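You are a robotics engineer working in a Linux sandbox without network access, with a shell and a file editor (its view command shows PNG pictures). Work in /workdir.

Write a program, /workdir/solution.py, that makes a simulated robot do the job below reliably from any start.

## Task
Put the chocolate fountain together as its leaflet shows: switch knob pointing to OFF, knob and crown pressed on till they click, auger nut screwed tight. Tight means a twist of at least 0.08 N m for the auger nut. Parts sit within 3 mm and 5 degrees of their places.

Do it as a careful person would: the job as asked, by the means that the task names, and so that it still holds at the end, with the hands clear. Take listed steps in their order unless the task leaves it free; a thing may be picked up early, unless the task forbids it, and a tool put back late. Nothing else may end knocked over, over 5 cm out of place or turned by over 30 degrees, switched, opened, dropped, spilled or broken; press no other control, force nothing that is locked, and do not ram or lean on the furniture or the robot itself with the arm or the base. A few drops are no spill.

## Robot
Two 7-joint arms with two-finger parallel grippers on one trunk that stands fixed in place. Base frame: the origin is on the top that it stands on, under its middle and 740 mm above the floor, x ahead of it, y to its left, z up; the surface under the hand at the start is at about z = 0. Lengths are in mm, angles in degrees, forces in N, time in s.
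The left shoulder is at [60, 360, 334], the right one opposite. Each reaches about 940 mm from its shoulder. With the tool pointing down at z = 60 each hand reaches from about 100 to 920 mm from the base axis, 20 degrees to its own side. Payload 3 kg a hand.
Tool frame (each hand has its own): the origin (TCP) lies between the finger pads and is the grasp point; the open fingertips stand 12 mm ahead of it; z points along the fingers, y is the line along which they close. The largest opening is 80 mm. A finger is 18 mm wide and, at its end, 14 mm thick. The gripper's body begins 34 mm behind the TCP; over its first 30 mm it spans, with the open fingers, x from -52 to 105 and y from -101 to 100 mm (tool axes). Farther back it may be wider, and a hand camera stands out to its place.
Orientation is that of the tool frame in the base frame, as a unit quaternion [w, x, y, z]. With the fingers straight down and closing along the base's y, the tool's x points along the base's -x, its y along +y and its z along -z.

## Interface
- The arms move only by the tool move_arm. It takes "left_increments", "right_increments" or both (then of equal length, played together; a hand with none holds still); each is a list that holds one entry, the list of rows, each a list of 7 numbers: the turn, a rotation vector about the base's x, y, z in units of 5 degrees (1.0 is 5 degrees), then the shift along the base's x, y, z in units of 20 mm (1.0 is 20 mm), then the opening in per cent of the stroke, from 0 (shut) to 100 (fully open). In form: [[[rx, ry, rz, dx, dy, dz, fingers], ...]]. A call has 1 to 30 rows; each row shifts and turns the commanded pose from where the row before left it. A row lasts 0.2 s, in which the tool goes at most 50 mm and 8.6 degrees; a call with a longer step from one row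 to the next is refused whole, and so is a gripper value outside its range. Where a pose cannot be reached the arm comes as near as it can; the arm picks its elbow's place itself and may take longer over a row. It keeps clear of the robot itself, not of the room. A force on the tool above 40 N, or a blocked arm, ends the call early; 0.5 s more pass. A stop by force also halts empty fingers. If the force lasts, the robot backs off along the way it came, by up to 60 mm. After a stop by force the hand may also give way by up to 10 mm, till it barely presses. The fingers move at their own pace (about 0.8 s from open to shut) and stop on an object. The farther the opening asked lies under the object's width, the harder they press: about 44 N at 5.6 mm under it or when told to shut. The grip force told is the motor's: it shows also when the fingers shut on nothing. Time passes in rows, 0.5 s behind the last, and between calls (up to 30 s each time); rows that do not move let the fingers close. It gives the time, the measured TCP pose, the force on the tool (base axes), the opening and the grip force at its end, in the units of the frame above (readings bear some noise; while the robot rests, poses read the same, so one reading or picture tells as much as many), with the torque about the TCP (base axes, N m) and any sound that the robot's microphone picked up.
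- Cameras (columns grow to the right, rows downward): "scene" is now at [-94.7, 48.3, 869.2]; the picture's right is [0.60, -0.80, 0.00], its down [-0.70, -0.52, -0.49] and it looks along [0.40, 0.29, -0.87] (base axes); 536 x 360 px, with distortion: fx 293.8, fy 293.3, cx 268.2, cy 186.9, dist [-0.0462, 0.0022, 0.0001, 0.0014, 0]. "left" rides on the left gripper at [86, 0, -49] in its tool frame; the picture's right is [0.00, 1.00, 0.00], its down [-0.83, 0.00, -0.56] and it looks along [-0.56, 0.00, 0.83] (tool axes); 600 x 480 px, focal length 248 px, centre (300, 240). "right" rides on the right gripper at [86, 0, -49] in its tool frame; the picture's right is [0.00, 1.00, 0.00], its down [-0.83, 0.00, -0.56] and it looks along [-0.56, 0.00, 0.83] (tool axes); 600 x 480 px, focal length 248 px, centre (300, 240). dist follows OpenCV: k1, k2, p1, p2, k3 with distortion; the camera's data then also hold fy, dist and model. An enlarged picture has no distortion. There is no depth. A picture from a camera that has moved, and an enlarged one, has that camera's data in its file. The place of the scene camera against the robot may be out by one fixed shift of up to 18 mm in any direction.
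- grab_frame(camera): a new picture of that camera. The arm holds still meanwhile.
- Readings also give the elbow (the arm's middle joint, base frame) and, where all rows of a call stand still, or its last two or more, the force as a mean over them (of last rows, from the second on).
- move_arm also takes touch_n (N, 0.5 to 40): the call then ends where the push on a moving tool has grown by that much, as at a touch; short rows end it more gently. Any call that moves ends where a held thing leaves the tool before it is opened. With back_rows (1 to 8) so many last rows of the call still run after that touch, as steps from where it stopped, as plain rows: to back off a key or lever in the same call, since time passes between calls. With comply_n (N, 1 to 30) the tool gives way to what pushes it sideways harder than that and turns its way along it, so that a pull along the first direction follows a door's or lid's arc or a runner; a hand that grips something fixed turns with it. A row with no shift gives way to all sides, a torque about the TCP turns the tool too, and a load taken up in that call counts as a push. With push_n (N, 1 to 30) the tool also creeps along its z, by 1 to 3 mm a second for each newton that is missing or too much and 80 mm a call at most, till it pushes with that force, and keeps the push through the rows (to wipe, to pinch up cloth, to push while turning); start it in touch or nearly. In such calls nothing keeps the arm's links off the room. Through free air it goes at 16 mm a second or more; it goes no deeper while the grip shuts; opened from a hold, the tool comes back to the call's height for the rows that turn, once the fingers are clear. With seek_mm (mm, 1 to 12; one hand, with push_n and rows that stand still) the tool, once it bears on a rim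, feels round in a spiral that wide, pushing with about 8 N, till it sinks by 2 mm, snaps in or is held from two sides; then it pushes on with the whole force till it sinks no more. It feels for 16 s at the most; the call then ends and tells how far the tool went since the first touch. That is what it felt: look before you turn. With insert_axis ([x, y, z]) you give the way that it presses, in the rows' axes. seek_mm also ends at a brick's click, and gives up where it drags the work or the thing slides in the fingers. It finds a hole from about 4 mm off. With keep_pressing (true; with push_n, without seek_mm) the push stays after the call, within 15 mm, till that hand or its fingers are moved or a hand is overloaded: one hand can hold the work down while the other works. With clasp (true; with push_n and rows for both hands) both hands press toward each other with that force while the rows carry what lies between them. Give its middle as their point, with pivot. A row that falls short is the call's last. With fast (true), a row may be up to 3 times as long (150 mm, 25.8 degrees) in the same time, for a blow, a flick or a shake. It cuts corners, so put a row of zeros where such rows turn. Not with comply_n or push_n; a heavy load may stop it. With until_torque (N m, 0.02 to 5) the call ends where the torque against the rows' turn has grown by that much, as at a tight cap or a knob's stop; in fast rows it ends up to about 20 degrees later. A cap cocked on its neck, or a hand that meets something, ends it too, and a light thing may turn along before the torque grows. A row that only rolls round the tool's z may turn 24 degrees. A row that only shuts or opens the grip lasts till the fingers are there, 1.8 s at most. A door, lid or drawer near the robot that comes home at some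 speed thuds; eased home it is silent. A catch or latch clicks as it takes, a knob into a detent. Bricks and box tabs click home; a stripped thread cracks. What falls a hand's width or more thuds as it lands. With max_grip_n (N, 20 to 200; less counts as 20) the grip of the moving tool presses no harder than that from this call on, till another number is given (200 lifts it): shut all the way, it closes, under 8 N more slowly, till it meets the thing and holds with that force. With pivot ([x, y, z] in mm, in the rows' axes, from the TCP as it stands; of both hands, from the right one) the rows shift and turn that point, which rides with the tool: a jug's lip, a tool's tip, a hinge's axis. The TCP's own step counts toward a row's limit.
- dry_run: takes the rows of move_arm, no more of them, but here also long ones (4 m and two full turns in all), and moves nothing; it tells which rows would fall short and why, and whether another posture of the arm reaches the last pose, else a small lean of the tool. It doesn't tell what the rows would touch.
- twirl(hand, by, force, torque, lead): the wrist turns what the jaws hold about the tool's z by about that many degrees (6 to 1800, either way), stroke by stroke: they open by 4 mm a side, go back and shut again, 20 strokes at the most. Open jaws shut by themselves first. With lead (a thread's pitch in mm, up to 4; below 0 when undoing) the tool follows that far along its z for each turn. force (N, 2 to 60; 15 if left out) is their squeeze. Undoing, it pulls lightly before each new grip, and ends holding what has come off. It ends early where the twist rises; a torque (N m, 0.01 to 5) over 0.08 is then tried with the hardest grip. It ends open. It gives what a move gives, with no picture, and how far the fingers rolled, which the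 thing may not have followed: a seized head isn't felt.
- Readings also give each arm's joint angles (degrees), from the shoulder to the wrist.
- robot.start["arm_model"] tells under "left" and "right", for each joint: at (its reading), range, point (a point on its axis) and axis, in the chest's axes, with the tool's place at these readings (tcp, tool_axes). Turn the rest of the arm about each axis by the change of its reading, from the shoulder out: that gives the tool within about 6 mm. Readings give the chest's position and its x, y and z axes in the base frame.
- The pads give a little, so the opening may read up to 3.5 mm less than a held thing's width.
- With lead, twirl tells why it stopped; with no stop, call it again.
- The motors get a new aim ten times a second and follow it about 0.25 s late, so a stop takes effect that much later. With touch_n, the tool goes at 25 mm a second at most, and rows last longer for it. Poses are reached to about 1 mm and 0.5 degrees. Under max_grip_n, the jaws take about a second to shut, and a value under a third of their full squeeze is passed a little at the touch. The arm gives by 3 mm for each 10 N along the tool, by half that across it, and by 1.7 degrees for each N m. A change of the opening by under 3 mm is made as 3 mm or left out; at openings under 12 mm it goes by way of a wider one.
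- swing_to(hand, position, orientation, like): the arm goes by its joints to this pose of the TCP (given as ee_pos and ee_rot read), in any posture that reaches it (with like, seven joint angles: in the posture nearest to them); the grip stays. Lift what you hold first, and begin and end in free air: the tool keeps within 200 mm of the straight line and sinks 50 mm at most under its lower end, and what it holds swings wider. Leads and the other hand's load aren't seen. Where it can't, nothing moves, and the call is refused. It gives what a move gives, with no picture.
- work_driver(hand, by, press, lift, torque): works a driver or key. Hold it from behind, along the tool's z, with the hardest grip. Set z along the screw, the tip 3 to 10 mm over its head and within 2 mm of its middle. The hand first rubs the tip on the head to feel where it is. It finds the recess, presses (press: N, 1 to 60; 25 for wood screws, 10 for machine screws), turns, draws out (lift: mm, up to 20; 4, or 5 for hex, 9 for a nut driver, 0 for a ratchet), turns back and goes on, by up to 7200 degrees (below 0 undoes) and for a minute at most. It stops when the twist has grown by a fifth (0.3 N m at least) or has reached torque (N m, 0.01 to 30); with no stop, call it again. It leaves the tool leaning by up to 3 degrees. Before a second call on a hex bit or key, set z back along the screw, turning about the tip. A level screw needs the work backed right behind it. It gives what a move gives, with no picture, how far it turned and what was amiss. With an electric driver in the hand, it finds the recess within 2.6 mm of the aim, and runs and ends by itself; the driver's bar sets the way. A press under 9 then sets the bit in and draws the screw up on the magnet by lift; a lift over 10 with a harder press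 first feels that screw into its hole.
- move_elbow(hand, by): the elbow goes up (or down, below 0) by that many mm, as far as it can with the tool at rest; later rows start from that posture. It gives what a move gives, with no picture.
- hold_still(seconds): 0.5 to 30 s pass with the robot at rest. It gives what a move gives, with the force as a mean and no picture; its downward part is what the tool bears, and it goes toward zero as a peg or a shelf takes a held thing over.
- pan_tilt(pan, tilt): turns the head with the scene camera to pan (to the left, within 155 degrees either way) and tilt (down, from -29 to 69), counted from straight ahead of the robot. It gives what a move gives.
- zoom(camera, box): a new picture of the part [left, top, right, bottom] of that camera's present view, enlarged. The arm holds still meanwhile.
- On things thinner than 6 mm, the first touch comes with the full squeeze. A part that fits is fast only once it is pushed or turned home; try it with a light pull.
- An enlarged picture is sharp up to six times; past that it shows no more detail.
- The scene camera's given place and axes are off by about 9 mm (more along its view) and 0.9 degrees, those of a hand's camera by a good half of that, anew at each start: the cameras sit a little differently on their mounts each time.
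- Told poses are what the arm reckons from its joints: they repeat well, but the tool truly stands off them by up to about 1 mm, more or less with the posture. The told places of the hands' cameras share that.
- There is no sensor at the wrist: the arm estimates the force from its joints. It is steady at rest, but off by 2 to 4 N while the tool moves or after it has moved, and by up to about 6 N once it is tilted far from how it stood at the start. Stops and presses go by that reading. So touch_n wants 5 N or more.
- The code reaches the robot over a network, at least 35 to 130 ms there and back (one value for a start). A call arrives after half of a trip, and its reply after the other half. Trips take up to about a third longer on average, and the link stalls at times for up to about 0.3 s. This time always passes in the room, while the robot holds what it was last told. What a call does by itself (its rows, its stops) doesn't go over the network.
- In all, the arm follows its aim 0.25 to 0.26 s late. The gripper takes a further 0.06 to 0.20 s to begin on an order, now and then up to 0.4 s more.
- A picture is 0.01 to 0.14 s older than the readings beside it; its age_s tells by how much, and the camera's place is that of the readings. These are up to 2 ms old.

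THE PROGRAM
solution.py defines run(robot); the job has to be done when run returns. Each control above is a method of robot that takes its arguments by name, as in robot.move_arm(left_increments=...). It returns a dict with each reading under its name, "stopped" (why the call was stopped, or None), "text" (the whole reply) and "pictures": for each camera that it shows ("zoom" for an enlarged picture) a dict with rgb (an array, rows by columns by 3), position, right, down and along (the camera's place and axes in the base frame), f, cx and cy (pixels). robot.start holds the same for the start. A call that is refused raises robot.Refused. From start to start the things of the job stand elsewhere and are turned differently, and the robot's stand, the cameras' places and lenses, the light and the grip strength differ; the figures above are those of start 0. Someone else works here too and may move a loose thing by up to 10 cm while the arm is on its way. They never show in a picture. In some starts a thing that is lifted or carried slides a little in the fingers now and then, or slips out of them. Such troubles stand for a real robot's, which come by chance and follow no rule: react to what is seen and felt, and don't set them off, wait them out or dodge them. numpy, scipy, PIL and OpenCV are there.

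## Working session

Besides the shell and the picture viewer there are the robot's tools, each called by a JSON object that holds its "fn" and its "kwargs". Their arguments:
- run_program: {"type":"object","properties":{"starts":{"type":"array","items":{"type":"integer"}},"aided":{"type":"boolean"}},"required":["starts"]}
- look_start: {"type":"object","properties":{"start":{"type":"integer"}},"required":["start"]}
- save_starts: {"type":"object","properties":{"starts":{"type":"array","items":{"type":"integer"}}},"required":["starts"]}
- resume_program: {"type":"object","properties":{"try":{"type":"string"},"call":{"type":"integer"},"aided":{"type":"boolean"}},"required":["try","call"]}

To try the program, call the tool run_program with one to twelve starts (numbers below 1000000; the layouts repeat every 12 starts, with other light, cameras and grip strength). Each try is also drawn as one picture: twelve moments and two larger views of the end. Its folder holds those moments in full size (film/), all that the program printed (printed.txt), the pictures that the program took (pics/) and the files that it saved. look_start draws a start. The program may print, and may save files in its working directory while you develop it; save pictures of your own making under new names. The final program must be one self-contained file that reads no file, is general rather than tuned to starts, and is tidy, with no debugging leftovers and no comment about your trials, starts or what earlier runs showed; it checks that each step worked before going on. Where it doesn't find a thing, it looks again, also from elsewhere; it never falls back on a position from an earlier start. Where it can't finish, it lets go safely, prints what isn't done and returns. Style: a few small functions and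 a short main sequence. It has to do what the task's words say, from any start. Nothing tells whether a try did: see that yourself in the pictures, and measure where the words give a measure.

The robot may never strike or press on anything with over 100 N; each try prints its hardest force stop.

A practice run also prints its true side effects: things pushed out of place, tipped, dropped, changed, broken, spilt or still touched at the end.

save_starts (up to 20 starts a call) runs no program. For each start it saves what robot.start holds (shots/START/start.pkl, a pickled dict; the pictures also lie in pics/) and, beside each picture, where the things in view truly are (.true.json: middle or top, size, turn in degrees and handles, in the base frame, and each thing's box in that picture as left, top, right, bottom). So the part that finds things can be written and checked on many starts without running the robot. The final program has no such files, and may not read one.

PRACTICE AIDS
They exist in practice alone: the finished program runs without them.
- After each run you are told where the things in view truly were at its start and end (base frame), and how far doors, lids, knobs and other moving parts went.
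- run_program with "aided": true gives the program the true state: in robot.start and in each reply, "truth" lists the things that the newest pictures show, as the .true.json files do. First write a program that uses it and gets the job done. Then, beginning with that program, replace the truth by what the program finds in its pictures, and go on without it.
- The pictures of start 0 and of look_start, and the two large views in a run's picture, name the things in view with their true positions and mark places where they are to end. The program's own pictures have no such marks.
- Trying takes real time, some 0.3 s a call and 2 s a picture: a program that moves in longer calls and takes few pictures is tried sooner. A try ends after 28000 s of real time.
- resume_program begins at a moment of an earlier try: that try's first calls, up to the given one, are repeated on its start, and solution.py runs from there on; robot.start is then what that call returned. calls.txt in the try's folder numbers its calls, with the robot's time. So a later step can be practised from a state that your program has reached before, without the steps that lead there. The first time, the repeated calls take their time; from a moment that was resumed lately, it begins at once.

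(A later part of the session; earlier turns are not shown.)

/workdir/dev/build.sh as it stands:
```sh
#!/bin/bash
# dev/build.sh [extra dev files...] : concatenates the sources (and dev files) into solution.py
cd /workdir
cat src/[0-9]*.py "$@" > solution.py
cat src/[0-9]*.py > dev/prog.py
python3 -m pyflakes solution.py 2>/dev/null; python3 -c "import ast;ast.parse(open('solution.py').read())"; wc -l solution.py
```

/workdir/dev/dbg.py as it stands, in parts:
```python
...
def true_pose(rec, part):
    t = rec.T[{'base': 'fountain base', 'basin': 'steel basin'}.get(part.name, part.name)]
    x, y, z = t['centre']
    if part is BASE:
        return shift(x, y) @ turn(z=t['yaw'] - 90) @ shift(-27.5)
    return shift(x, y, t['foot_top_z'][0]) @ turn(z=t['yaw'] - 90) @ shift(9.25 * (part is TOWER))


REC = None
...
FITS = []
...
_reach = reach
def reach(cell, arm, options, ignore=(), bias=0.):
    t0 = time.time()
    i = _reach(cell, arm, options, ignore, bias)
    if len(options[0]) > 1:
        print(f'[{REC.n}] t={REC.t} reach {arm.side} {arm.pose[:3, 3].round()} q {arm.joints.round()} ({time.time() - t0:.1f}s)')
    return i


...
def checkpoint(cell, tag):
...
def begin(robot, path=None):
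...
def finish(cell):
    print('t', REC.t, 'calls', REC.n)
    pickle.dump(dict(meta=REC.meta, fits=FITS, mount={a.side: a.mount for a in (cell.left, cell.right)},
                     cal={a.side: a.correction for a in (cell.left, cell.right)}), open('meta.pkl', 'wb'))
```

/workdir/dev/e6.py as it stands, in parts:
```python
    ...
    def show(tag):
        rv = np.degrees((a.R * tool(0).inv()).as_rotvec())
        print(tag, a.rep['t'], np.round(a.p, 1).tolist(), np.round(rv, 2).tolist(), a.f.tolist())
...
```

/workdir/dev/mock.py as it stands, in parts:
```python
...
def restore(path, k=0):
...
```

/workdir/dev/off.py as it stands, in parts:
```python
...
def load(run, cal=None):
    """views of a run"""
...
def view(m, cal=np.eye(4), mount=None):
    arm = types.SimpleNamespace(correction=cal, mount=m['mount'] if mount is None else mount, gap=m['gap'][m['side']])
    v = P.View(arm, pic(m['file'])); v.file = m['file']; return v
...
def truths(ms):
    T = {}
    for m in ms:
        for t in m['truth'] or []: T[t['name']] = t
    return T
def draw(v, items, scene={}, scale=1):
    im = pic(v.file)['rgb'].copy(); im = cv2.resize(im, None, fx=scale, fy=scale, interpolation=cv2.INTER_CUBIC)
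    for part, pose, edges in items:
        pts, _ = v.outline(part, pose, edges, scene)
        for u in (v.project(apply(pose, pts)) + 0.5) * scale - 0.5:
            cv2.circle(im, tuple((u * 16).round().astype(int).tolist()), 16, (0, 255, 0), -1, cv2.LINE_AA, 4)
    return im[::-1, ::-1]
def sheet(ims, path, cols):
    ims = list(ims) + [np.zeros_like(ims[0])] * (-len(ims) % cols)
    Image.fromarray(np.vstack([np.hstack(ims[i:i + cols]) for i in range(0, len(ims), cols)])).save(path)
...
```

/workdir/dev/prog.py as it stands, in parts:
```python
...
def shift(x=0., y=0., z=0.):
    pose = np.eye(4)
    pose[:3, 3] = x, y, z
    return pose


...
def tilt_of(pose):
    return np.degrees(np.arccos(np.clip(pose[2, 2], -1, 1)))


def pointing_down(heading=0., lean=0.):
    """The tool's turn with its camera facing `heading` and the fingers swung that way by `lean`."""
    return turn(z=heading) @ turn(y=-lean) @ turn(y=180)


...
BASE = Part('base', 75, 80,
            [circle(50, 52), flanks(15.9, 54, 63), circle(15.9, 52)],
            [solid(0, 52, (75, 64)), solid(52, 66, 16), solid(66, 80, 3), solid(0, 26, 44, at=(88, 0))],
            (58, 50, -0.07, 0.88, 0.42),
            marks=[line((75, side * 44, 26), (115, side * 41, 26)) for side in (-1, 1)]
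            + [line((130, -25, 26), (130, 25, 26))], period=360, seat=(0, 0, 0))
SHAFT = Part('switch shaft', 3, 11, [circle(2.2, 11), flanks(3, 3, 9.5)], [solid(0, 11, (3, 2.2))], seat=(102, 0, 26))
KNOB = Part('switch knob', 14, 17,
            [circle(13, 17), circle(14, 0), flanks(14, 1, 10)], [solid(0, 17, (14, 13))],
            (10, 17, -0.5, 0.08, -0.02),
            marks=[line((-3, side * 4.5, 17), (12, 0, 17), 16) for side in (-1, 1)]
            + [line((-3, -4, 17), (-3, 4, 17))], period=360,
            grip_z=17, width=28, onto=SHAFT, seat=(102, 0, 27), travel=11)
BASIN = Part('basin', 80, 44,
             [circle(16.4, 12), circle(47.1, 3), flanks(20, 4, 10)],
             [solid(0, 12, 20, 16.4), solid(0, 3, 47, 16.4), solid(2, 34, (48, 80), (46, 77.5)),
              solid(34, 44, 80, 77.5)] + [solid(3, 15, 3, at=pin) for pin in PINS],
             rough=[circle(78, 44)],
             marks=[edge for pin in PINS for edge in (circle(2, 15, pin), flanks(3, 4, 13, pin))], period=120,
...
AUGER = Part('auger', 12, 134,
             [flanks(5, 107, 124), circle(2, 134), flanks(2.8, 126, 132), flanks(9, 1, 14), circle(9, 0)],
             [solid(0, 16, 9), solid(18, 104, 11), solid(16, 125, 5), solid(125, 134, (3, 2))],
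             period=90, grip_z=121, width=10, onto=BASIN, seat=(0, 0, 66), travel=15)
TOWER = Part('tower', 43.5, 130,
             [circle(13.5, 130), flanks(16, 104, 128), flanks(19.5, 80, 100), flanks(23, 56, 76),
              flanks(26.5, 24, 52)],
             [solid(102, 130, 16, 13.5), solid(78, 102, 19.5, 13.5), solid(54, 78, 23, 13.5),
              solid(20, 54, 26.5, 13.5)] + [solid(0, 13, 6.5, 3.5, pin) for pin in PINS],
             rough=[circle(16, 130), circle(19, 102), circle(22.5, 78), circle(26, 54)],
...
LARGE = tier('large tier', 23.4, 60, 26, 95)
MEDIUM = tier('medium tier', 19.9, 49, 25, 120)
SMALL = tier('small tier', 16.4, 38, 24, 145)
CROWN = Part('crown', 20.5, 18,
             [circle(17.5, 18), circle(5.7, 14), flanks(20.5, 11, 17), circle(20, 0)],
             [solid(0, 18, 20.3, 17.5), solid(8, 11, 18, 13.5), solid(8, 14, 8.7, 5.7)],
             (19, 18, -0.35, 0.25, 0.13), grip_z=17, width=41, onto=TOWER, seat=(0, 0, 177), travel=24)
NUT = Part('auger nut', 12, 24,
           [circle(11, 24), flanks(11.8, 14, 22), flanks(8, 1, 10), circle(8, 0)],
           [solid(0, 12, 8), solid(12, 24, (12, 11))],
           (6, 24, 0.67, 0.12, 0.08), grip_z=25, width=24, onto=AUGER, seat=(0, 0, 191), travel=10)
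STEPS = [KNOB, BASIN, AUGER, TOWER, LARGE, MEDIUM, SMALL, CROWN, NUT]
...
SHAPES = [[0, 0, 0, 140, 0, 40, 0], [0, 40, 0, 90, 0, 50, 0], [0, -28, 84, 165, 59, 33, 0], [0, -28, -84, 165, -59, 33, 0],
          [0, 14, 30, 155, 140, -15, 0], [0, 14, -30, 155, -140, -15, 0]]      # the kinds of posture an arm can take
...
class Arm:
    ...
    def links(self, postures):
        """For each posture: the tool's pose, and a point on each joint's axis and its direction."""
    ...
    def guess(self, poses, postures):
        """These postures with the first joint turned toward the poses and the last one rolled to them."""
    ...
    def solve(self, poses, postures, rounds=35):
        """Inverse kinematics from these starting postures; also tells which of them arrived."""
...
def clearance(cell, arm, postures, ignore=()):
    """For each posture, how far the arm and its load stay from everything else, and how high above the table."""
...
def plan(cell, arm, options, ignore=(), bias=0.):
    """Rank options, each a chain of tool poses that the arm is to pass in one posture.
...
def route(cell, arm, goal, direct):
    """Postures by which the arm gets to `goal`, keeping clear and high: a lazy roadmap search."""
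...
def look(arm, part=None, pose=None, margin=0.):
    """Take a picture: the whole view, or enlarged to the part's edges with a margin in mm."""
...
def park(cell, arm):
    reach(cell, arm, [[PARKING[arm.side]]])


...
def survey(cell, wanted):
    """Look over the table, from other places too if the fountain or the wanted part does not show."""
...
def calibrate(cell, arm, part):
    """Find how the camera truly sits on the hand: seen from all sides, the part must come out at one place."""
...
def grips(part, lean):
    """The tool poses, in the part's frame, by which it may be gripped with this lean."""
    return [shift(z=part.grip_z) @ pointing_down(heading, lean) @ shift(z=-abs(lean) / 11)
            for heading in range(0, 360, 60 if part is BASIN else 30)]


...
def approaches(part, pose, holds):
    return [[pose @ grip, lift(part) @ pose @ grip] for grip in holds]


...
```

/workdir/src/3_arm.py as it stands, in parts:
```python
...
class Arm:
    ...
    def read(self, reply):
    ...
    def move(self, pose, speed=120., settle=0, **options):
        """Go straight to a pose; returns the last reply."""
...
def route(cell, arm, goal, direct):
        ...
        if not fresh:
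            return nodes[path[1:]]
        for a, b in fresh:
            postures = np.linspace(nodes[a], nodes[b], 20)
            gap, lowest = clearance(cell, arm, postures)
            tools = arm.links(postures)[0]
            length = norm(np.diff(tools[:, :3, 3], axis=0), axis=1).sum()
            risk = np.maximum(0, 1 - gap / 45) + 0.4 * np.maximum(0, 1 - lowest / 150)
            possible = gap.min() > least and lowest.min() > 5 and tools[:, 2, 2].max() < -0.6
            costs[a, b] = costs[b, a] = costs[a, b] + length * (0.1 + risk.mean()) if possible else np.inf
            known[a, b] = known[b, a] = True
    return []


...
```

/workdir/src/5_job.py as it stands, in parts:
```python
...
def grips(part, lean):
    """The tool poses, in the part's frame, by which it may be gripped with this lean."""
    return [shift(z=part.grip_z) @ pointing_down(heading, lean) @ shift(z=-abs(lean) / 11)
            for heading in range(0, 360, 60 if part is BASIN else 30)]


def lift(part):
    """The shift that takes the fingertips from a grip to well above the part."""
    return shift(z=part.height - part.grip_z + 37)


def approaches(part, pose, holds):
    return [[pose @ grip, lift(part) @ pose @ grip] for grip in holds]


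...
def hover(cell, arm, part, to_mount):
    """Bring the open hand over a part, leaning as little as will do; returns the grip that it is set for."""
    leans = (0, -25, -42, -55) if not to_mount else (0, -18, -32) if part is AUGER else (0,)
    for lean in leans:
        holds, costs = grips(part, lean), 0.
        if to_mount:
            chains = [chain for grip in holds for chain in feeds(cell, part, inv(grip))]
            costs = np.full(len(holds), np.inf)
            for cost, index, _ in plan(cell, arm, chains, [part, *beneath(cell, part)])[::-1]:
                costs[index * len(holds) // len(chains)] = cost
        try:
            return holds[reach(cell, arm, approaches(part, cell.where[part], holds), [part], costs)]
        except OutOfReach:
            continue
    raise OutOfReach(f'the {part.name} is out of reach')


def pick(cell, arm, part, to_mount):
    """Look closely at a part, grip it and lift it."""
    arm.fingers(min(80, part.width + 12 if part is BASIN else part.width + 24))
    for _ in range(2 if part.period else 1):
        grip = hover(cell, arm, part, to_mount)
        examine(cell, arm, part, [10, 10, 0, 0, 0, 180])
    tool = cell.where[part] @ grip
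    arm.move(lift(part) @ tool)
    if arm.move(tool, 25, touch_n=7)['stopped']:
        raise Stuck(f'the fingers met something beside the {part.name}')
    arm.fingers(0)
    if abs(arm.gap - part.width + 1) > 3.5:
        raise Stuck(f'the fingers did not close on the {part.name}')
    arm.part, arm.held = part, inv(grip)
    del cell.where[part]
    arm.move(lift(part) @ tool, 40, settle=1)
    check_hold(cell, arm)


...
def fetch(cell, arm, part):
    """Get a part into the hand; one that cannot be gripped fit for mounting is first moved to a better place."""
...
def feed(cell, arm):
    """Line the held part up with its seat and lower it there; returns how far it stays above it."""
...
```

```bash
cd /workdir && cat > dev/t9.py <<'E'
from mock import *
from prog import *
r,c=restore('/workdir/runs/015_start0/ck_cal.pkl')
arm=c.left; part=KNOB
print({p.name:v[:2,3] for p,v in c.where.items()})
arm.opening=52
for lean in (0,-25,-42,-55,-62,-70):
    G=grips(part,lean); ch=np.array(approaches(part,c.where[part],G))
    for i,chain in enumerate(ch):
        seeds=arm.guess(np.repeat(chain[:1],len(SHAPES),0),np.array(SHAPES,float))
        q,ok=arm.solve(np.repeat(chain[:1],len(SHAPES),0),seeds)
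        for qq in q[ok]:
            g=clearance(c,arm,qq[None],[part])[0][0]
            if g>-15:
                q2,ok2=arm.solve(chain[1:2],qq[None])
                print(lean,i,qq.round(),round(g,1),'elbow',arm.links(qq[None])[1][0,3,2].round(),ok2,clearance(c,arm,q2,[part])[0].round(1))
E
cd dev && python3 t9.py
```

```text
{'base': array([362.7, 465.1]), 'switch shaft': array([260.7, 468.5]), 'basin': array([385.4, 689.4]), 'large tier': array([399.7, 309.7]), 'medium tier': array([217. , 311.4]), 'small tier': array([310.6, 194.9]), 'tower': array([233.1, 800.9]), 'drying stand': array([199.3, 649.6]), 'crown': array([401.9, 174. ]), 'auger nut': array([177. , 553.8]), 'switch knob': array([110.4, 253.6]), 'auger': array([199.3, 649.6])}
-42 0 [ 13.  27.  53. 171. -64.  55.  25.] -13.1 elbow 592.0 [ True] [-11.]
-42 0 [ 13.  27.  53. 171. -64.  55.  25.] -13.1 elbow 592.0 [ True] [-11.]
-42 0 [ 13. -61. 124. 170.  71.  66. -64.] -13.1 elbow 450.0 [False] [-11.]
-42 0 [ 160.  -71. -116.  169.  -87.  101.   35.] -13.1 elbow 402.0 [ True] [-11.]
-42 3 [114.  25. -50. 171.  61.  53. -24.] -13.9 elbow 597.0 [ True] [-11.]
-42 3 [114.  25. -50. 171.  61.  53. -24.] -13.9 elbow 597.0 [ True] [-11.]
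-42 3 [-54. -34. 122. 170.  68.  62. -28.] -13.9 elbow 571.0 [ True] [-11.]
-42 3 [ 119.  -60. -123.  170.  -70.   66.   63.] -13.9 elbow 455.0 [ True] [-11.]
-55 2 [ 61.  21.  -3. 164.   9.  50.  -2.] 3.9 elbow 600.0 [ True] [5.]
-55 2 [ 57.  21.   1. 164.   7.  50.  -0.] 3.9 elbow 600.0 [ True] [5.]
-55 2 [ 161.  -45. -128.  161.  -45.   66.   40.] 3.9 elbow 521.0 [ True] [5.]
-55 3 [ 58.  21. -11. 166.  31.  51.  -8.] -11.0 elbow 600.0 [ True] [-11.]
-55 3 [ 39.  20.   4. 166.  22.  48.  -2.] -11.0 elbow 602.0 [ True] [-11.]
-55 3 [ -1.  25.  32. 167.  -3.  45.  17.] -11.0 elbow 590.0 [ True] [-11.]
-55 3 [ 140.  -47. -130.  164.  -42.   58.   46.] -11.0 elbow 513.0 [ True] [-11.]
-62 2 [ 61.  25.  -3. 159.   8.  58.  -2.] -5.4 elbow 584.0 [ True] [-4.8]
-62 2 [ 56.  25.   1. 159.   6.  57.  -0.] -5.4 elbow 584.0 [ True] [-4.8]
-62 2 [ 161.  -53. -129.  156.  -44.   75.   42.] -5.4 elbow 484.0 [ True] [-4.8]
-62 3 [ 57.  26. -12. 161.  29.  59.  -9.] -11.0 elbow 583.0 [ True] [-11.]
-62 3 [ 37.  25.   4. 162.  19.  55.  -1.] -11.0 elbow 585.0 [ True] [-11.]
-62 3 [ -4.  31.  32. 162.  -6.  53.  19.] -11.0 elbow 568.0 [ True] [-11.]
-62 3 [ 144.  -50. -132.  160.  -37.   63.   44.] -11.0 elbow 495.0 [ True] [-11.]
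```

```bash
cd /workdir && cat > dev/t10.py <<'E'
from mock import *
from prog import *
r,c=restore('/workdir/runs/015_start0/ck_cal.pkl')
arm=c.left; part=KNOB
arm.opening=52
G=grips(part,-55); ch=np.array(approaches(part,c.where[part],G))
o=plan(c,arm,ch,[part])
for cost,i,q in o:
    print(cost,i,q, clearance(c,arm,q), clearance(c,arm,q,[part]))
    t=time.time(); print(route(c,arm,q[-1],True), time.time()-t)
    print(arm.links(q)[0][:,2,2])
E
cd dev && python3 t10.py
```

```text
96.30704665385025 2 [[ 56.6  20.7   1.1 164.1   6.6  50.2  -0.2]
 [ 56.6  11.1   0.9 166.7   6.1  57.2   0.5]] (array([3.9, 5. ]), array([ 7.9, 44.9])) (array([3.9, 5. ]), array([ 7.9, 44.9]))
[] 1.081475019454956
[-0.6 -0.6]
98.22208750870116 2 [[ 61.4  20.8  -2.6 164.    9.   50.4  -2. ]
 [ 61.8  11.1  -3.7 166.7   7.4  57.3  -0.5]] (array([3.9, 5. ]), array([ 7.9, 44.9])) (array([3.9, 5. ]), array([ 7.9, 44.9]))
[] 0.7368285655975342
[-0.6 -0.6]
102.30773338320851 2 [[ 67.9  21.   -7.7 163.9  12.3  50.9  -4.5]
 [ 68.8  11.3  -9.9 166.6   9.1  57.5  -1.9]] (array([3.9, 5. ]), array([ 7.9, 44.9])) (array([3.9, 5. ]), array([ 7.9, 44.9]))
[] 0.7453341484069824
[-0.6 -0.6]
194.90956475195662 2 [[ 161.   -45.1 -128.4  160.8  -44.9   65.6   39.7]
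 [ 152.8  -39.  -116.9  164.3  -37.8   68.7   36.1]] (array([3.9, 5. ]), array([ 7.9, 44.9])) (array([3.9, 5. ]), array([ 7.9, 44.9]))
[] 0.7373828887939453
[-0.6 -0.6]
```

```bash
cd /workdir && python3 - <<'E'
s=open('src/3_arm.py').read()
s=s.replace("tools[:, 2, 2].max() < -0.6","tools[:, 2, 2].max() < -0.45")
open('src/3_arm.py','w').write(s)
s=open('src/5_job.py').read()
s=s.replace("range(0, 360, 60 if part is BASIN else 30)]","range(0, 360, 60 if part is BASIN else 15 if lean else 30)]")
open('src/5_job.py','w').write(s)
E
cat > dev/x2.py <<'E'


def run(robot):
    cell = begin(robot, '/workdir/runs/015_start0/ck_cal.pkl')
    try:
        arm = cell.left
        fetch(cell, arm, KNOB)
        checkpoint(cell, 'knob_held')
        short, goal, reply = feed(cell, arm)
        print('short', short, arm.force, reply['text'])
        checkpoint(cell, 'knob_fed')
    except Exception:
        traceback.print_exc()
    finish(cell)
E
dev/build.sh dev/dbg.py dev/x2.py; tail -5 runs/015_start0/calls.txt
```

```text
989 solution.py
30 52.1 s swing_to
31 53.0 s move_arm
32 53.1 s grab_frame
33 62.0 s move_arm
34 63.0 s move_arm
```

{"fn": "resume_program", "kwargs": {"try": "015_start0", "call": 32, "aided": true}}

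```text
start 0: the program ran to its end; ended at 75 s after 11 calls; force stops 0; side effects: none; picture: runs/016_start0/film.png
truly, at the start (base frame, mm): fountain base middle [334.0, 467.0, 40.0], turned -92.0 degrees; steel basin middle [385.0, 690.0, 22.0], turned -65.0 degrees; auger middle [199.0, 650.0, 79.0], turned -86.0 degrees; tower middle [236.0, 808.0, 65.0], turned -31.0 degrees; large tier middle [400.0, 310.0, 13.0], turned -90.0 degrees; medium tier middle [217.0, 311.0, 13.0], turned -100.0 degrees; small tier middle [310.0, 195.0, 12.0], turned -90.0 degrees; switch knob middle [110.0, 253.0, 9.0], turned -20.0 degrees; crown middle [402.0, 175.0, 9.0], turned -70.0 degrees; auger nut middle [175.0, 554.0, 12.0], turned -99.0 degrees; pump leaflet middle [589.0, 140.0, 133.0], turned -90.0 degrees; thumb nut middle [309.0, -76.0, 123.0], turned -90.0 degrees; thumb nut middle [265.0, 1.0, 123.0], turned -90.0 degrees; clamp ring middle [265.0, -39.0, 116.0], turned -90.0 degrees; pump housing middle [265.0, -67.0, 97.0], turned -90.0 degrees; thumb nut middle [221.0, -76.0, 123.0], turned -90.0 degrees
truly, at the end (base frame, mm): fountain base middle [334.0, 467.0, 40.0], turned -92.0 degrees; steel basin middle [385.0, 690.0, 22.0], turned -65.0 degrees; auger middle [199.0, 650.0, 79.0], turned -86.0 degrees; tower middle [236.0, 808.0, 65.0], turned -31.0 degrees; large tier middle [400.0, 310.0, 13.0], turned -90.0 degrees; medium tier middle [217.0, 311.0, 13.0], turned -100.0 degrees; small tier middle [310.0, 195.0, 12.0], turned -90.0 degrees; switch knob middle [110.0, 253.0, 9.0], turned -20.0 degrees; crown middle [402.0, 175.0, 9.0], turned -70.0 degrees; auger nut middle [175.0, 554.0, 12.0], turned -99.0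 degrees; scrap tray middle [255.0, 100.0, 11.0], turned -90.0 degrees; thumb nut middle [265.0, 1.0, 123.0], turned -90.0 degrees; new impeller middle [265.0, -50.0, 79.0], turned -90.0 degrees; pump motor middle [265.0, -50.0, 61.0], turned -90.0 degrees; coin trap middle [265.0, -50.0, 86.0], turned -90.0 degrees; lock cap middle [265.0, -50.0, 94.0], turned -90.0 degrees
[35] swing_to REFUSED it found no way there; nothing moved [113. 250.  57.] [ 57.  11.   1. 167.   6.  57.   0.]
[36] swing_to REFUSED it found no way there; nothing moved [113. 250.  57.] [ 57.  11.   1. 167.   6.  57.   0.]
[36] swing_to REFUSED it found no way there; nothing moved [113. 250.  57.] [ 153.  -39. -117.  164.  -38.   69.   36.]
[37] swing_to REFUSED it found no way there; nothing moved [113. 250.  57.] [ 153.  -39. -117.  164.  -38.   69.   36.]
[38] swing_to REFUSED it found no way there; nothing moved [113. 250.  57.] [ 153.  -39. -117.  164.  -38.   69.   36.]
Traceback (most recent call last):
  File "solution.py", line 835, in fetch
    pick(cell, arm, part, True)
    ~~~~^^^^^^^^^^^^^^^^^^^^^^^
  File "solution.py", line 779, in pick
    grip = hover(cell, arm, part, to_mount)
  File "solution.py", line 772, in hover
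    raise OutOfReach(f'the {part.name} is out of reach')
<run_path>.OutOfReach: the switch knob is out of reach

During handling of the above exception, another exception occurred:

Traceback (most recent call last):
  File "solution.py", line 982, in run
    fetch(cell, arm, KNOB)
    ~~~~~^^^^^^^^^^^^^^^^^
  File "solution.py", line 837, in fetch
    pick(cell, arm, part, False)
    ~~~~^^^^^^^^^^^^^^^^^^^^^^^^
  File "solution.py", line 779, in pick
    grip = hover(cell, arm, part, to_mount)
  File "solution.py", line 772, in hover
    raise OutOfReach(f'the {part.name} is out of reach')
<run_path>.OutOfReach: the switch knob is out of reach
t 75.0 calls 38
```

```bash
cd /workdir && python3 - <<'E'
s=open('src/5_job.py').read()
s=s.replace('''def approaches(part, pose, holds):
    return [[pose @ grip, lift(part) @ pose @ grip] for grip in holds]
''','''def approach(part, tool):
    """The tool at a grip, above it, and drawn back from there the more it leans."""
    return [tool, lift(part) @ tool, lift(part) @ tool @ shift(z=tilt_of(tool) - 180)]
''')
s=s.replace("reach(cell, arm, approaches(part, cell.where[part], holds), [part], costs)","reach(cell, arm, [approach(part, cell.where[part] @ grip) for grip in holds], [part], costs)")
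s=s.replace('''    tool = cell.where[part] @ grip
    arm.move(lift(part) @ tool)
''','''    tool, above, away = approach(part, cell.where[part] @ grip)
    arm.move(above)
''')
s=s.replace('''    arm.move(lift(part) @ tool, 40, settle=1)
    check_hold''','''    arm.move(above, 40)
    arm.move(away, 60, settle=1)
    check_hold''')
open('src/5_job.py','w').write(s)
E
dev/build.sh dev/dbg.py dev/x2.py
```

```text
991 solution.py
```

{"fn": "resume_program", "kwargs": {"try": "015_start0", "call": 32, "aided": true}}

```text
start 0: the program ran to its end; ended at 75 s after 17 calls; force stops 0; side effects: cf knob is still touched; picture: runs/017_start0/film.png
truly, at the start (base frame, mm): fountain base middle [334.0, 467.0, 40.0], turned -92.0 degrees; steel basin middle [385.0, 690.0, 22.0], turned -65.0 degrees; auger middle [199.0, 650.0, 79.0], turned -86.0 degrees; tower middle [236.0, 808.0, 65.0], turned -31.0 degrees; large tier middle [400.0, 310.0, 13.0], turned -90.0 degrees; medium tier middle [217.0, 311.0, 13.0], turned -100.0 degrees; small tier middle [310.0, 195.0, 12.0], turned -90.0 degrees; switch knob middle [110.0, 253.0, 9.0], turned -20.0 degrees; crown middle [402.0, 175.0, 9.0], turned -70.0 degrees; auger nut middle [175.0, 554.0, 12.0], turned -99.0 degrees; pump leaflet middle [589.0, 140.0, 133.0], turned -90.0 degrees; thumb nut middle [309.0, -76.0, 123.0], turned -90.0 degrees; thumb nut middle [265.0, 1.0, 123.0], turned -90.0 degrees; clamp ring middle [265.0, -39.0, 116.0], turned -90.0 degrees; pump housing middle [265.0, -67.0, 97.0], turned -90.0 degrees; thumb nut middle [221.0, -76.0, 123.0], turned -90.0 degrees
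truly, at the end (base frame, mm): fountain base middle [334.0, 467.0, 40.0], turned -92.0 degrees; steel basin middle [385.0, 690.0, 22.0], turned -65.0 degrees; auger middle [199.0, 650.0, 79.0], turned -86.0 degrees; tower middle [236.0, 808.0, 65.0], turned -31.0 degrees; large tier middle [400.0, 310.0, 13.0], turned -90.0 degrees; medium tier middle [217.0, 311.0, 13.0], turned -100.0 degrees; small tier middle [310.0, 195.0, 12.0], turned -90.0 degrees; switch knob middle [139.0, 220.0, 77.0], turned -20.0 degrees; crown middle [402.0, 175.0, 9.0], turned -70.0 degrees; auger nut middle [175.0, 554.0, 12.0], turned -99.0 degrees; scrap tray middle [255.0, 100.0, 11.0], turned -90.0 degrees; thumb nut middle [265.0, 1.0, 123.0], turned -90.0 degrees; coin trap middle [265.0, -50.0, 86.0], turned -90.0 degrees; lock cap middle [265.0, -50.0, 94.0], turned -90.0 degrees; new impeller middle [265.0, -50.0, 79.0], turned -90.0 degrees; clamp ring middle [265.0, -39.0, 116.0], turned -90.0 degrees
[37] t=63.3 reach left [141. 216.  89.] q [ 56.   7.   1. 160.   5.  67.   1.] (6.4s)
[38] t=63.3 fit#0 switch knob at [110.36 253.7   -1.11] yaw -109.9 tilt 0.0 moved [-0.03  0.13 -1.11] [0.  0.  1.2] share 0.78 (0.3s)
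[40] t=66.1 reach left [142. 216.  88.] q [ 55.   7.   0. 161.   5.  67.   1.] (1.9s)
[41] t=66.1 fit#1 switch knob at [110.28 253.54  -1.18] yaw -110.0 tilt 0.0 moved [-0.08 -0.16 -0.07] [ 0.    0.   -0.13] share 0.79 (0.2s)
[47] t=74.9 fit#2 switch knob HELD at [139.44 220.29  70.71] yaw -110.1 tilt 1.8 moved [-1.69  1.85  0.84] [ 0.12  1.79 -0.1 ] share 0.75 (0.1s)
Traceback (most recent call last):
  File "solution.py", line 837, in fetch
    pick(cell, arm, part, True)
    ~~~~^^^^^^^^^^^^^^^^^^^^^^^
  File "solution.py", line 780, in pick
    grip = hover(cell, arm, part, to_mount)
  File "solution.py", line 773, in hover
    raise OutOfReach(f'the {part.name} is out of reach')
<run_path>.OutOfReach: the switch knob is out of reach

During handling of the above exception, another exception occurred:

Traceback (most recent call last):
  File "solution.py", line 984, in run
    fetch(cell, arm, KNOB)
    ~~~~~^^^^^^^^^^^^^^^^^
  File "solution.py", line 840, in fetch
    set_down(cell, arm)
    ~~~~~~~~^^^^^^^^^^^
  File "solution.py", line 826, in set_down
    pose = turns[reach(cell, arm, chains)]
                 ~~~~~^^^^^^^^^^^^^^^^^^^
  File "solution.py", line 936, in reach
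    i = _reach(cell, arm, options, ignore, bias)
  File "solution.py", line 430, in reach
    raise OutOfReach(f'the {arm.side} arm cannot reach the place')
<run_path>.OutOfReach: the left arm cannot reach the place
t 74.9 calls 47
```

```bash
cd /workdir && cat > dev/show.py <<'E'
"""python3 dev/show.py RUN out.png cols scale fit#... : overlays of fits"""
from off import *
BY = {p.name: p for p in vars(P).values() if isinstance(p, P.Part)}
def getfit(run, i):
    M = pickle.load(open(run + '/meta.pkl', 'rb')); f = M['fits'][i]; m = load(run)[f['k']]
    v = view(m); v.camera = f['camera']; v.tool = f['tool']
    return v, BY[f['part']], f, {BY[k]: x for k, x in f['scene'].items()}
if __name__ == '__main__':
    run = glob.glob('/workdir/runs/' + sys.argv[1] + '*')[0]; ims = []
    for a in sys.argv[5:]:
        v, part, f, scene = getfit(run, int(a.rstrip('r')))
        ims.append(draw(v, [] if a.endswith('r') else [(part, f['out'], [*part.edges, *part.marks])], scene, float(sys.argv[4])))
    sheet(ims, '/workdir/v/' + sys.argv[2], int(sys.argv[3]))
E
cd dev && python3 show.py 017 m.png 2 1 1 2 1r 2r; ls ../runs/017*/pics
```

```text
041_left.json
041_left.png
049_zoom.json
049_zoom.png
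054_zoom.json
054_zoom.png
061_zoom.json
061_zoom.png
```

View /workdir/v/m.png

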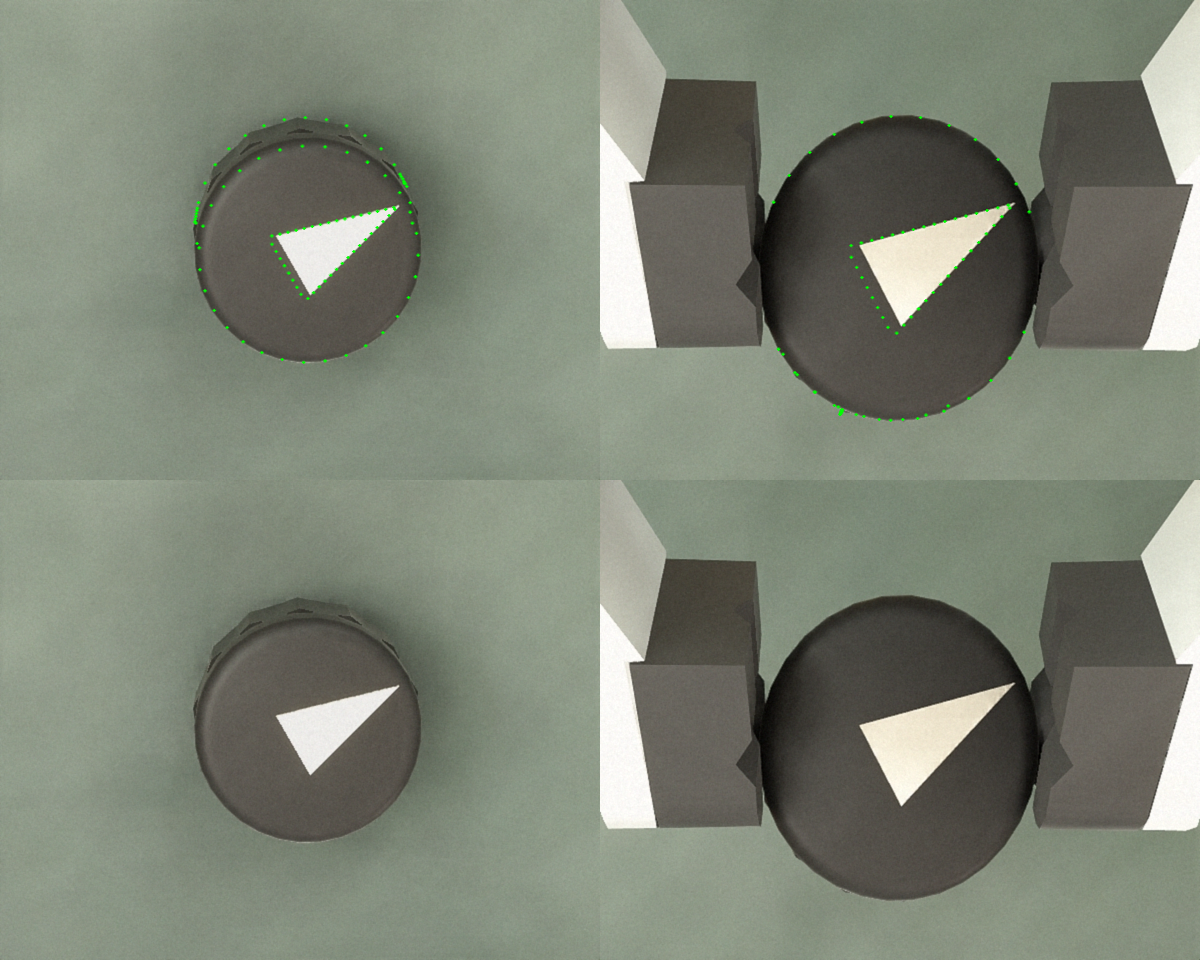

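```bash
cd /workdir && cat > dev/t11.py <<'E'
from mock import *
from prog import *
for k in range(12):
    import off
    T=off.truths(off.load(off.RUNS[k])[:3])
    print(k, off.RUNS[k][-7:], {p.name[:6]: off.true_pose(T,p)[:2,3].round().astype(int).tolist() for p in [BASE]+STEPS})
E
cd dev && python3 t11.py; cat geo.py | head -80
```

```text
0 _start0 {'base': [361, 466], 'switch': [110, 253], 'basin': [385, 690], 'auger': [199, 650], 'tower': [231, 800], 'large ': [400, 310], 'medium': [217, 311], 'small ': [310, 195], 'crown': [402, 175], 'auger ': [175, 554]}
1 start13 {'base': [372, 478], 'switch': [170, 248], 'basin': [385, 690], 'auger': [223, 688], 'tower': [113, 650], 'large ': [400, 310], 'medium': [269, 330], 'small ': [310, 195], 'crown': [416, 200], 'auger ': [185, 471]}
2 start14 {'base': [384, 466], 'switch': [208, 216], 'basin': [385, 690], 'auger': [219, 636], 'tower': [361, 824], 'large ': [400, 310], 'medium': [208, 315], 'small ': [310, 195], 'crown': [449, 160], 'auger ': [172, 499]}
3 start15 {'base': [384, 474], 'switch': [100, 240], 'basin': [385, 690], 'auger': [174, 642], 'tower': [133, 730], 'large ': [400, 310], 'medium': [215, 317], 'small ': [310, 195], 'crown': [439, 185], 'auger ': [189, 508]}
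4 start16 {'base': [378, 476], 'switch': [168, 284], 'basin': [385, 690], 'auger': [233, 641], 'tower': [137, 671], 'large ': [400, 310], 'medium': [263, 315], 'small ': [310, 195], 'crown': [446, 157], 'auger ': [194, 560]}
5 start17 {'base': [382, 471], 'switch': [133, 256], 'basin': [385, 690], 'auger': [192, 629], 'tower': [306, 832], 'large ': [400, 310], 'medium': [258, 305], 'small ': [310, 195], 'crown': [391, 209], 'auger ': [190, 501]}
6 start18 {'base': [380, 479], 'switch': [139, 257], 'basin': [385, 690], 'auger': [217, 645], 'tower': [154, 736], 'large ': [400, 310], 'medium': [260, 299], 'small ': [310, 195], 'crown': [408, 203], 'auger ': [171, 430]}
7 start19 {'base': [364, 490], 'switch': [135, 210], 'basin': [385, 690], 'auger': [220, 659], 'tower': [111, 628], 'large ': [386, 336], 'medium': [195, 337], 'small ': [301, 214], 'crown': [418, 232], 'auger ': [198, 523]}
8 start20 {'base': [343, 471], 'switch': [126, 226], 'basin': [385, 690], 'auger': [181, 654], 'tower': [193, 751], 'large ': [404, 312], 'medium': [250, 327], 'small ': [310, 195], 'crown': [392, 152], 'auger ': [205, 581]}
9 start21 {'base': [379, 480], 'switch': [215, 218], 'basin': [386, 692], 'auger': [215, 649], 'tower': [195, 788], 'large ': [400, 312], 'medium': [232, 315], 'small ': [310, 195], 'crown': [439, 192], 'auger ': [154, 492]}
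10 start22 {'base': [382, 478], 'switch': [163, 190], 'basin': [381, 703], 'auger': [146, 596], 'tower': [231, 803], 'large ': [400, 310], 'medium': [234, 307], 'small ': [310, 195], 'crown': [440, 188], 'auger ': [221, 619]}
11 start23 {'base': [382, 481], 'switch': [231, 196], 'basin': [385, 690], 'auger': [147, 621], 'tower': [215, 759], 'large ': [389, 316], 'medium': [221, 333], 'small ': [310, 195], 'crown': [403, 138], 'auger ': [174, 524]}
import numpy as np, cv2, pickle
from scipy.spatial.transform import Rotation as Rot
from scipy.optimize import least_squares
from scipy.ndimage import map_coordinates
np.set_printoptions(precision=2, suppress=True, linewidth=170)

def cam(v, cal):
    C = np.stack([v['right'], v['down'], v['along']], 1)
    C = Rot.from_matrix(C).as_matrix()
    return v['position'] + C @ cal[:3], C @ Rot.from_rotvec(np.radians(cal[3:6])).as_matrix()
def proj(v, cal, P):
    p, C = cam(v, cal)
    d = (P - p) @ C
    f = v['f'] * (1 + (cal[6] / 100 if len(cal) > 6 else 0))
    return np.stack([v['cx'] + f * d[..., 0] / d[..., 2], v['cy'] + f * d[..., 1] / d[..., 2]], -1)
def ray(v, cal, uv):
    p, C = cam(v, cal)
    d = C @ np.array([(uv[0] - v['cx']) / v['f'], (uv[1] - v['cy']) / v['f'], 1])
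    return p, d / np.linalg.norm(d)
def circle(c, r, z, a0=0, a1=360, n=60):
    a = np.radians(np.linspace(a0, a1, n, endpoint=False))
    P = np.stack([c[0] + r * np.cos(a), c[1] + r * np.sin(a), z + 0 * a], 1)
    T = np.stack([-np.sin(a), np.cos(a), 0 * a], 1)
    return P, T
def edges(v, uv, nrm, w):
    if 'img' not in v: v['img'] = cv2.GaussianBlur(v['rgb'].astype(np.float32), (0, 0), 1.0)
    s = np.arange(-w - 1, w + 1.01, 0.5)
    X = (uv[:, None] + s[None, :, None] * nrm[:, None] - 0.5).astype(np.float32)
    pr = cv2.remap(v['img'], X[..., 0], X[..., 1], cv2.INTER_CUBIC, borderMode=cv2.BORDER_REPLICATE)
    g = np.linalg.norm(pr[:, 2:] - pr[:, :-2], axis=2)
    k = np.clip(g[:, 1:-1].argmax(1) + 1, 1, g.shape[1] - 2); i = np.arange(len(uv))
    a, b, c = g[i, k - 1], g[i, k], g[i, k + 1]
    off = s[1:-1][k] + 0.5 * np.clip(0.5 * (a - c) / (a - 2 * b + c - 1e-9), -1, 1)
    ok = (uv > 4).all(1) & (uv[:, 0] < 596) & (uv[:, 1] < 476) & (b > 3)
    return uv + off[:, None] * nrm, ok
def fit(views, model, x0, widths, prior=None, verbose=True):
    """model(x, view) -> cal, P, T"""
    x = np.array(x0, float)
    for w in widths:
        meas = []
        for v in views:
            cal, P, T = model(x, v)
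            uv = proj(v, cal, P); t = proj(v, cal, P + 0.1 * T) - uv
            n = np.stack([t[:, 1], -t[:, 0]], 1); n /= np.linalg.norm(n, axis=1)[:, None]
            e, ok = edges(v, uv, n, w); meas.append((e, n, ok))
        def res(x, split=False):
            out = []
            for v, (e, n, ok) in zip(views, meas):
                cal, P, T = model(x, v)
                out.append((((proj(v, cal, P) - e) * n).sum(1))[ok])
            if split: return out
            if prior is not None: out.append((x - x0) * prior)
            return np.concatenate(out)
        x = least_squares(res, x, loss='cauchy', f_scale=max(0.7, w / 5)).x
    if verbose: print('med res', [round(float(np.median(np.abs(r))), 2) for r in res(x, True)])
    return x
def draw(v, cal, Ps, up=2):
    im = cv2.resize(v['rgb'], None, fx=up, fy=up, interpolation=cv2.INTER_CUBIC)
    for u in proj(v, cal, np.concatenate(Ps)):
        if np.abs(u).max() < 5000: cv2.circle(im, (int(u[0] * up - .5), int(u[1] * up - .5)), 1, (0, 255, 255), -1)
    return im
def save(ims, name, cols=2):
    while len(ims) % cols: ims.append(np.zeros_like(ims[0]))
    cv2.imwrite(name, np.vstack([np.hstack([i[::-1, ::-1] for i in ims[k:k + cols]]) for k in range(0, len(ims), cols)])[..., ::-1])
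import json, glob
def load(png):
    j = json.load(open(png[:-3] + 'json')); v = {k: np.array(x) if isinstance(x, list) else x for k, x in j.items()}
    v['rgb'] = cv2.imread(png)[..., ::-1].copy(); return v
def section(v, cal, c, r, z0, z1, s=8, step=5):
    p, C = cam(v, cal); d = np.array(c[:2]) - p[:2]; d /= np.linalg.norm(d); e = np.array([d[1], -d[0], 0])
    rr, zz = np.meshgrid((np.arange(2 * r * s) + .5) / s - r, z1 - (np.arange((z1 - z0) * s) + .5) / s)
    P = np.r_[c[:2], 0] + rr[..., None] * e + zz[..., None] * [0, 0, 1]
    uv = (proj(v, cal, P) - .5).astype(np.float32)
    im = cv2.remap(v['rgb'], uv[..., 0], uv[..., 1], cv2.INTER_CUBIC); o = im.copy()
    for k in range(-200, 400, step):
        if z0 <= k <= z1: y = int((z1 - k) * s); cv2.line(o, (0, y), (im.shape[1], y), (0, 255, 255), 1)
        if -r <= k <= r: x = int((k + r) * s); cv2.line(o, (x, 0), (x, im.shape[0]), (0, 255, 255), 1)
    im = cv2.addWeighted(im, .75, o, .25, 0)
    for k in range(-200, 400, step * 2):
        if z0 <= k <= z1: cv2.putText(im, str(k), (2, int((z1 - k) * s) - 2), 0, .45, (255, 255, 0), 1)
```

```bash
cd /workdir && cat > dev/x4.py <<'E'


def snapshot(cell, arm, part, tag):
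    cell.where[part][:2, 3] += 0
    view = look(arm, part, cell.where[part], 6)
    FITS.append(dict(k=len(REC.meta) - 1, part=part.name, pose=cell.where[part], out=cell.where[part], tag=tag, q=arm.joints,
                     scene={p.name: v for p, v in cell.where.items()}, camera=view.camera, tool=view.tool, share=1))


def run(robot):
    cell = begin(robot)
    try:
        park(cell, cell.right)
        survey(cell, BASE)
        calibrate(cell, cell.left, BASE)
        print('cal', cell.left.correction[:3, 3])
        survey(cell, KNOB)
        checkpoint(cell, 'cal')
        arm = cell.left
        for part in (KNOB, CROWN, SMALL, LARGE, MEDIUM, SHAFT, NUT, BASIN, TOWER, AUGER):
            got = []
            for height, lean, back in ((20, 0, 0), (110, 0, 0), (25, 35, 10), (20, -34, 20)):
                top = shift(*cell.where[part][:3, 3]) @ shift(z=part.height + height)
                if lean > 0:
                    top = top @ shift(z=max(0, 55 - top[2, 3]))
                def at(h):
                    return top @ pointing_down(h, lean) @ shift(z=-back)
                hs = list(range(0, 360, 30))
                ok = {hs[i] for _, i, _ in plan(cell, arm, [[at(h)] for h in hs])}
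                pairs = [(h, h + 180) for h in (90, 60, 120, 30, 150, 0) if h in ok and h + 180 in ok]
                for h in (pairs[0] if pairs and lean <= 0 else sorted(ok)[len(ok) // 2:][:1]):
                    try:
                        _reach(cell, arm, [[at(h)]])
                        snapshot(cell, arm, part, (height, lean, h))
                        got.append((len(FITS) - 1, height, lean, h))
                    except OutOfReach:
                        pass
            print(part.name, got)
    except Exception:
        traceback.print_exc()
    finish(cell)
E
dev/build.sh dev/dbg.py dev/x4.py
```

```text
1018 solution.py
```

{"fn": "run_program", "kwargs": {"starts": [11], "aided": true}}

```text
start 11: the program ran to its end; ended at 571 s after 269 calls; force stops 0; side effects: none; picture: runs/018_start11/film.png
truly, at the start (base frame, mm): fountain base middle [355.0, 481.0, 40.0], turned -89.0 degrees; steel basin middle [385.0, 690.0, 22.0], turned -65.0 degrees; auger middle [147.0, 621.0, 79.0], turned -42.0 degrees; tower middle [222.0, 766.0, 65.0], turned -42.0 degrees; large tier middle [390.0, 316.0, 13.0], turned -85.0 degrees; medium tier middle [221.0, 333.0, 13.0], turned -98.0 degrees; small tier middle [310.0, 195.0, 12.0], turned -90.0 degrees; switch knob middle [231.0, 196.0, 9.0], turned 4.0 degrees; crown middle [403.0, 138.0, 9.0], turned -91.0 degrees; auger nut middle [174.0, 524.0, 12.0], turned -102.0 degrees; pump leaflet middle [589.0, 140.0, 133.0], turned -90.0 degrees; thumb nut middle [309.0, -76.0, 123.0], turned -90.0 degrees; prize wheel leaflet middle [675.0, -187.0, 133.0], turned 0.0 degrees; thumb nut middle [265.0, 1.0, 123.0], turned -90.0 degrees; drying stand middle [147.0,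 621.0, 12.0], turned -62.0 degrees; clamp ring middle [265.0, -39.0, 116.0], turned -90.0 degrees
truly, at the end (base frame, mm): fountain base middle [355.0, 481.0, 40.0], turned -89.0 degrees; steel basin middle [385.0, 690.0, 22.0], turned -65.0 degrees; auger middle [147.0, 621.0, 79.0], turned -42.0 degrees; tower middle [222.0, 766.0, 65.0], turned -42.0 degrees; large tier middle [360.0, 317.0, 13.0], turned -85.0 degrees; medium tier middle [221.0, 333.0, 13.0], turned -98.0 degrees; small tier middle [310.0, 195.0, 12.0], turned -90.0 degrees; switch knob middle [231.0, 196.0, 9.0], turned 4.0 degrees; crown middle [403.0, 138.0, 9.0], turned -91.0 degrees; auger nut middle [174.0, 524.0, 12.0], turned -102.0 degrees; drying stand middle [147.0, 621.0, 12.0], turned -62.0 degrees; thumb nut middle [309.0, -76.0, 123.0], turned -90.0 degrees; thumb nut middle [221.0, -76.0, 123.0], turned -90.0 degrees; clamp ring middle [265.0, -39.0, 116.0], turned -90.0 degrees; pump housing middle [265.0, -67.0, 97.0], turned -90.0 degrees; lock cap middle [265.0, -50.0, 94.0], turned -90.0 degrees
, 20, -34, 270)]
[132] swing_to REFUSED it found no way there; nothing moved [227. 333.  63.] [  86.  -31.  -99.  170.  -42.   54. -145.]
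[133] swing_to REFUSED it found no way there; nothing moved [227. 333.  63.] [  86.  -31.  -99.  170.  -42.   54. -145.]
[134] swing_to REFUSED it found no way there; nothing moved [227. 333.  63.] [  86.  -31.  -99.  170.  -42.   54. -145.]
[138] swing_to REFUSED it found no way there; nothing moved [227. 324.  62.] [-77.  39.  84. 171. -69.  71.  19.]
[139] swing_to REFUSED it found no way there; nothing moved [227. 324.  62.] [-77.  39.  84. 171. -69.  71.  19.]
[139] swing_to REFUSED it found no way there; nothing moved [260. 316.  72.] [-70.  37.  82. 164. -60.  73.   7.]
[140] swing_to REFUSED it found no way there; nothing moved [227. 324.  62.] [103. -39. -96. 171. -68.  70.  19.]
[141] swing_to REFUSED it found no way there; nothing moved [227. 324.  62.] [103. -39. -96. 171. -68.  70.  19.]
[142] swing_to REFUSED it found no way there; nothing moved [227. 324.  62.] [103. -39. -96. 171. -68.  70.  19.]
medium tier [(49, 20, 0, 180), (50, 110, 0, 120), (51, 110, 0, 300), (52, 25, 35, 180)]
switch shaft [(53, 20, 0, 210), (54, 110, 0, 90), (55, 110, 0, 270), (56, 25, 35, 270), (57, 20, -34, 90), (58, 20, -34, 270)]
auger nut [(59, 20, 0, 120), (60, 110, 0, 90), (61, 110, 0, 270), (62, 25, 35, 180), (63, 20, -34, 330)]
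basin [(64, 20, 0, 90), (65, 20, 0, 270), (66, 110, 0, 90), (67, 110, 0, 270), (68, 25, 35, 180), (69, 20, -34, 90), (70, 20, -34, 270)]
tower [(71, 20, 0, 90), (72, 20, 0, 270), (73, 110, 0, 90), (74, 110, 0, 270), (75, 25, 35, 180), (76, 20, -34, 90), (77, 20, -34, 270)]
[225] swing_to REFUSED it found no way there; nothing moved [147. 622. 166.] [-15. -74. -76. 171. -73.  76.  66.]
[226] swing_to REFUSED it found no way there; nothing moved [147. 622. 166.] [-15. -74. -76. 171. -73.  76.  66.]
[227] swing_to REFUSED it found no way there; nothing moved [147. 622. 166.] [-15. -74. -76. 171. -73.  76.  66.]
[230] swing_to REFUSED it found no way there; nothing moved [147. 622. 166.] [ -15.  -74.  -76.  171.  -74.   76. -114.]
[231] swing_to REFUSED it found no way there; nothing moved [147. 622. 166.] [ -15.  -74.  -76.  171.  -74.   76. -114.]
[231] swing_to REFUSED it found no way there; nothing moved [156. 625. 194.] [ -13.  -75.  -70.  169.  -68.   79. -113.]
auger [(78, 20, 0, 90), (79, 110, 0, 90), (80, 110, 0, 270), (81, 25, 35, 210), (82, 20, -34, 90), (83, 20, -34, 270)]
t 570.8 calls 246
```

```bash
cd /workdir && grep -v REFUSED runs/018_start11/printed.txt | cut -c1-250 | head -20; cd dev; python3 -c "
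import pickle;s=pickle.load(open('/workdir/shots/0/start.pkl','rb'));print(s['arm_model']['left']['range'])"; python3 show.py 018 m.png 4 0.66 $(python3 - <<'E'
import pickle
F=pickle.load(open('/workdir/runs/018_start11/meta.pkl','rb'))['fits']
print(' '.join(f'{i}r' for i,f in enumerate(F) if 'tag' in f and f['part'] in('switch knob','auger nut')))
E
)
```

```text
[14] t=24.6 fit#10 base at [380.78 480.13   2.32] yaw -178.9 tilt 0.0 moved [-5.04  2.34  2.32] [0. 0. 0.] share 1.00 (0.2s)
[17] t=30.8 fit#11 base at [385.59 483.35   2.13] yaw -178.9 tilt 0.0 moved [ 4.8   3.22 -0.19] [0. 0. 0.] share 1.00 (0.2s)
[20] t=33.5 fit#12 base at [386.04 483.08   2.38] yaw -178.9 tilt 0.0 moved [ 0.46 -0.27  0.25] [0. 0. 0.] share 1.00 (0.2s)
[23] t=39.7 fit#13 base at [380.63 480.44   2.52] yaw -178.9 tilt 0.0 moved [-5.41 -2.64  0.14] [0. 0. 0.] share 1.00 (0.2s)
cal [ 2.02 -3.07  0.98]
=== checkpoint cal after call 32 t=50.2
switch knob [(24, 20, 0, 90), (25, 20, 0, 270), (26, 110, 0, 90), (27, 110, 0, 270), (28, 25, 35, 150), (29, 20, -34, 270)]
crown [(30, 20, 0, 270), (31, 110, 0, 90), (32, 110, 0, 270), (33, 25, 35, 300), (34, 20, -34, 90)]
small tier [(35, 20, 0, 90), (36, 20, 0, 270), (37, 110, 0, 90), (38, 110, 0, 270), (39, 25, 35, 180), (40, 20, -34, 90), (41, 20, -34, 270)]
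large tier [(42, 20, 0, 90), (43, 20, 0, 270), (44, 110, 0, 90), (45, 110, 0, 270), (46, 25, 35, 120), (47, 20, -34, 90), (48, 20, -34, 270)]
medium tier [(49, 20, 0, 180), (50, 110, 0, 120), (51, 110, 0, 300), (52, 25, 35, 180)]
switch shaft [(53, 20, 0, 210), (54, 110, 0, 90), (55, 110, 0, 270), (56, 25, 35, 270), (57, 20, -34, 90), (58, 20, -34, 270)]
auger nut [(59, 20, 0, 120), (60, 110, 0, 90), (61, 110, 0, 270), (62, 25, 35, 180), (63, 20, -34, 330)]
basin [(64, 20, 0, 90), (65, 20, 0, 270), (66, 110, 0, 90), (67, 110, 0, 270), (68, 25, 35, 180), (69, 20, -34, 90), (70, 20, -34, 270)]
tower [(71, 20, 0, 90), (72, 20, 0, 270), (73, 110, 0, 90), (74, 110, 0, 270), (75, 25, 35, 180), (76, 20, -34, 90), (77, 20, -34, 270)]
auger [(78, 20, 0, 90), (79, 110, 0, 90), (80, 110, 0, 270), (81, 25, 35, 210), (82, 20, -34, 90), (83, 20, -34, 270)]
t 570.8 calls 246
[[-164.0, 164.0], [-99.0, 99.0], [-164.0, 164.0], [6.0, 174.0], [-164.0, 164.0], [-33.0, 179.0], [-209.0, 119.0]]
```

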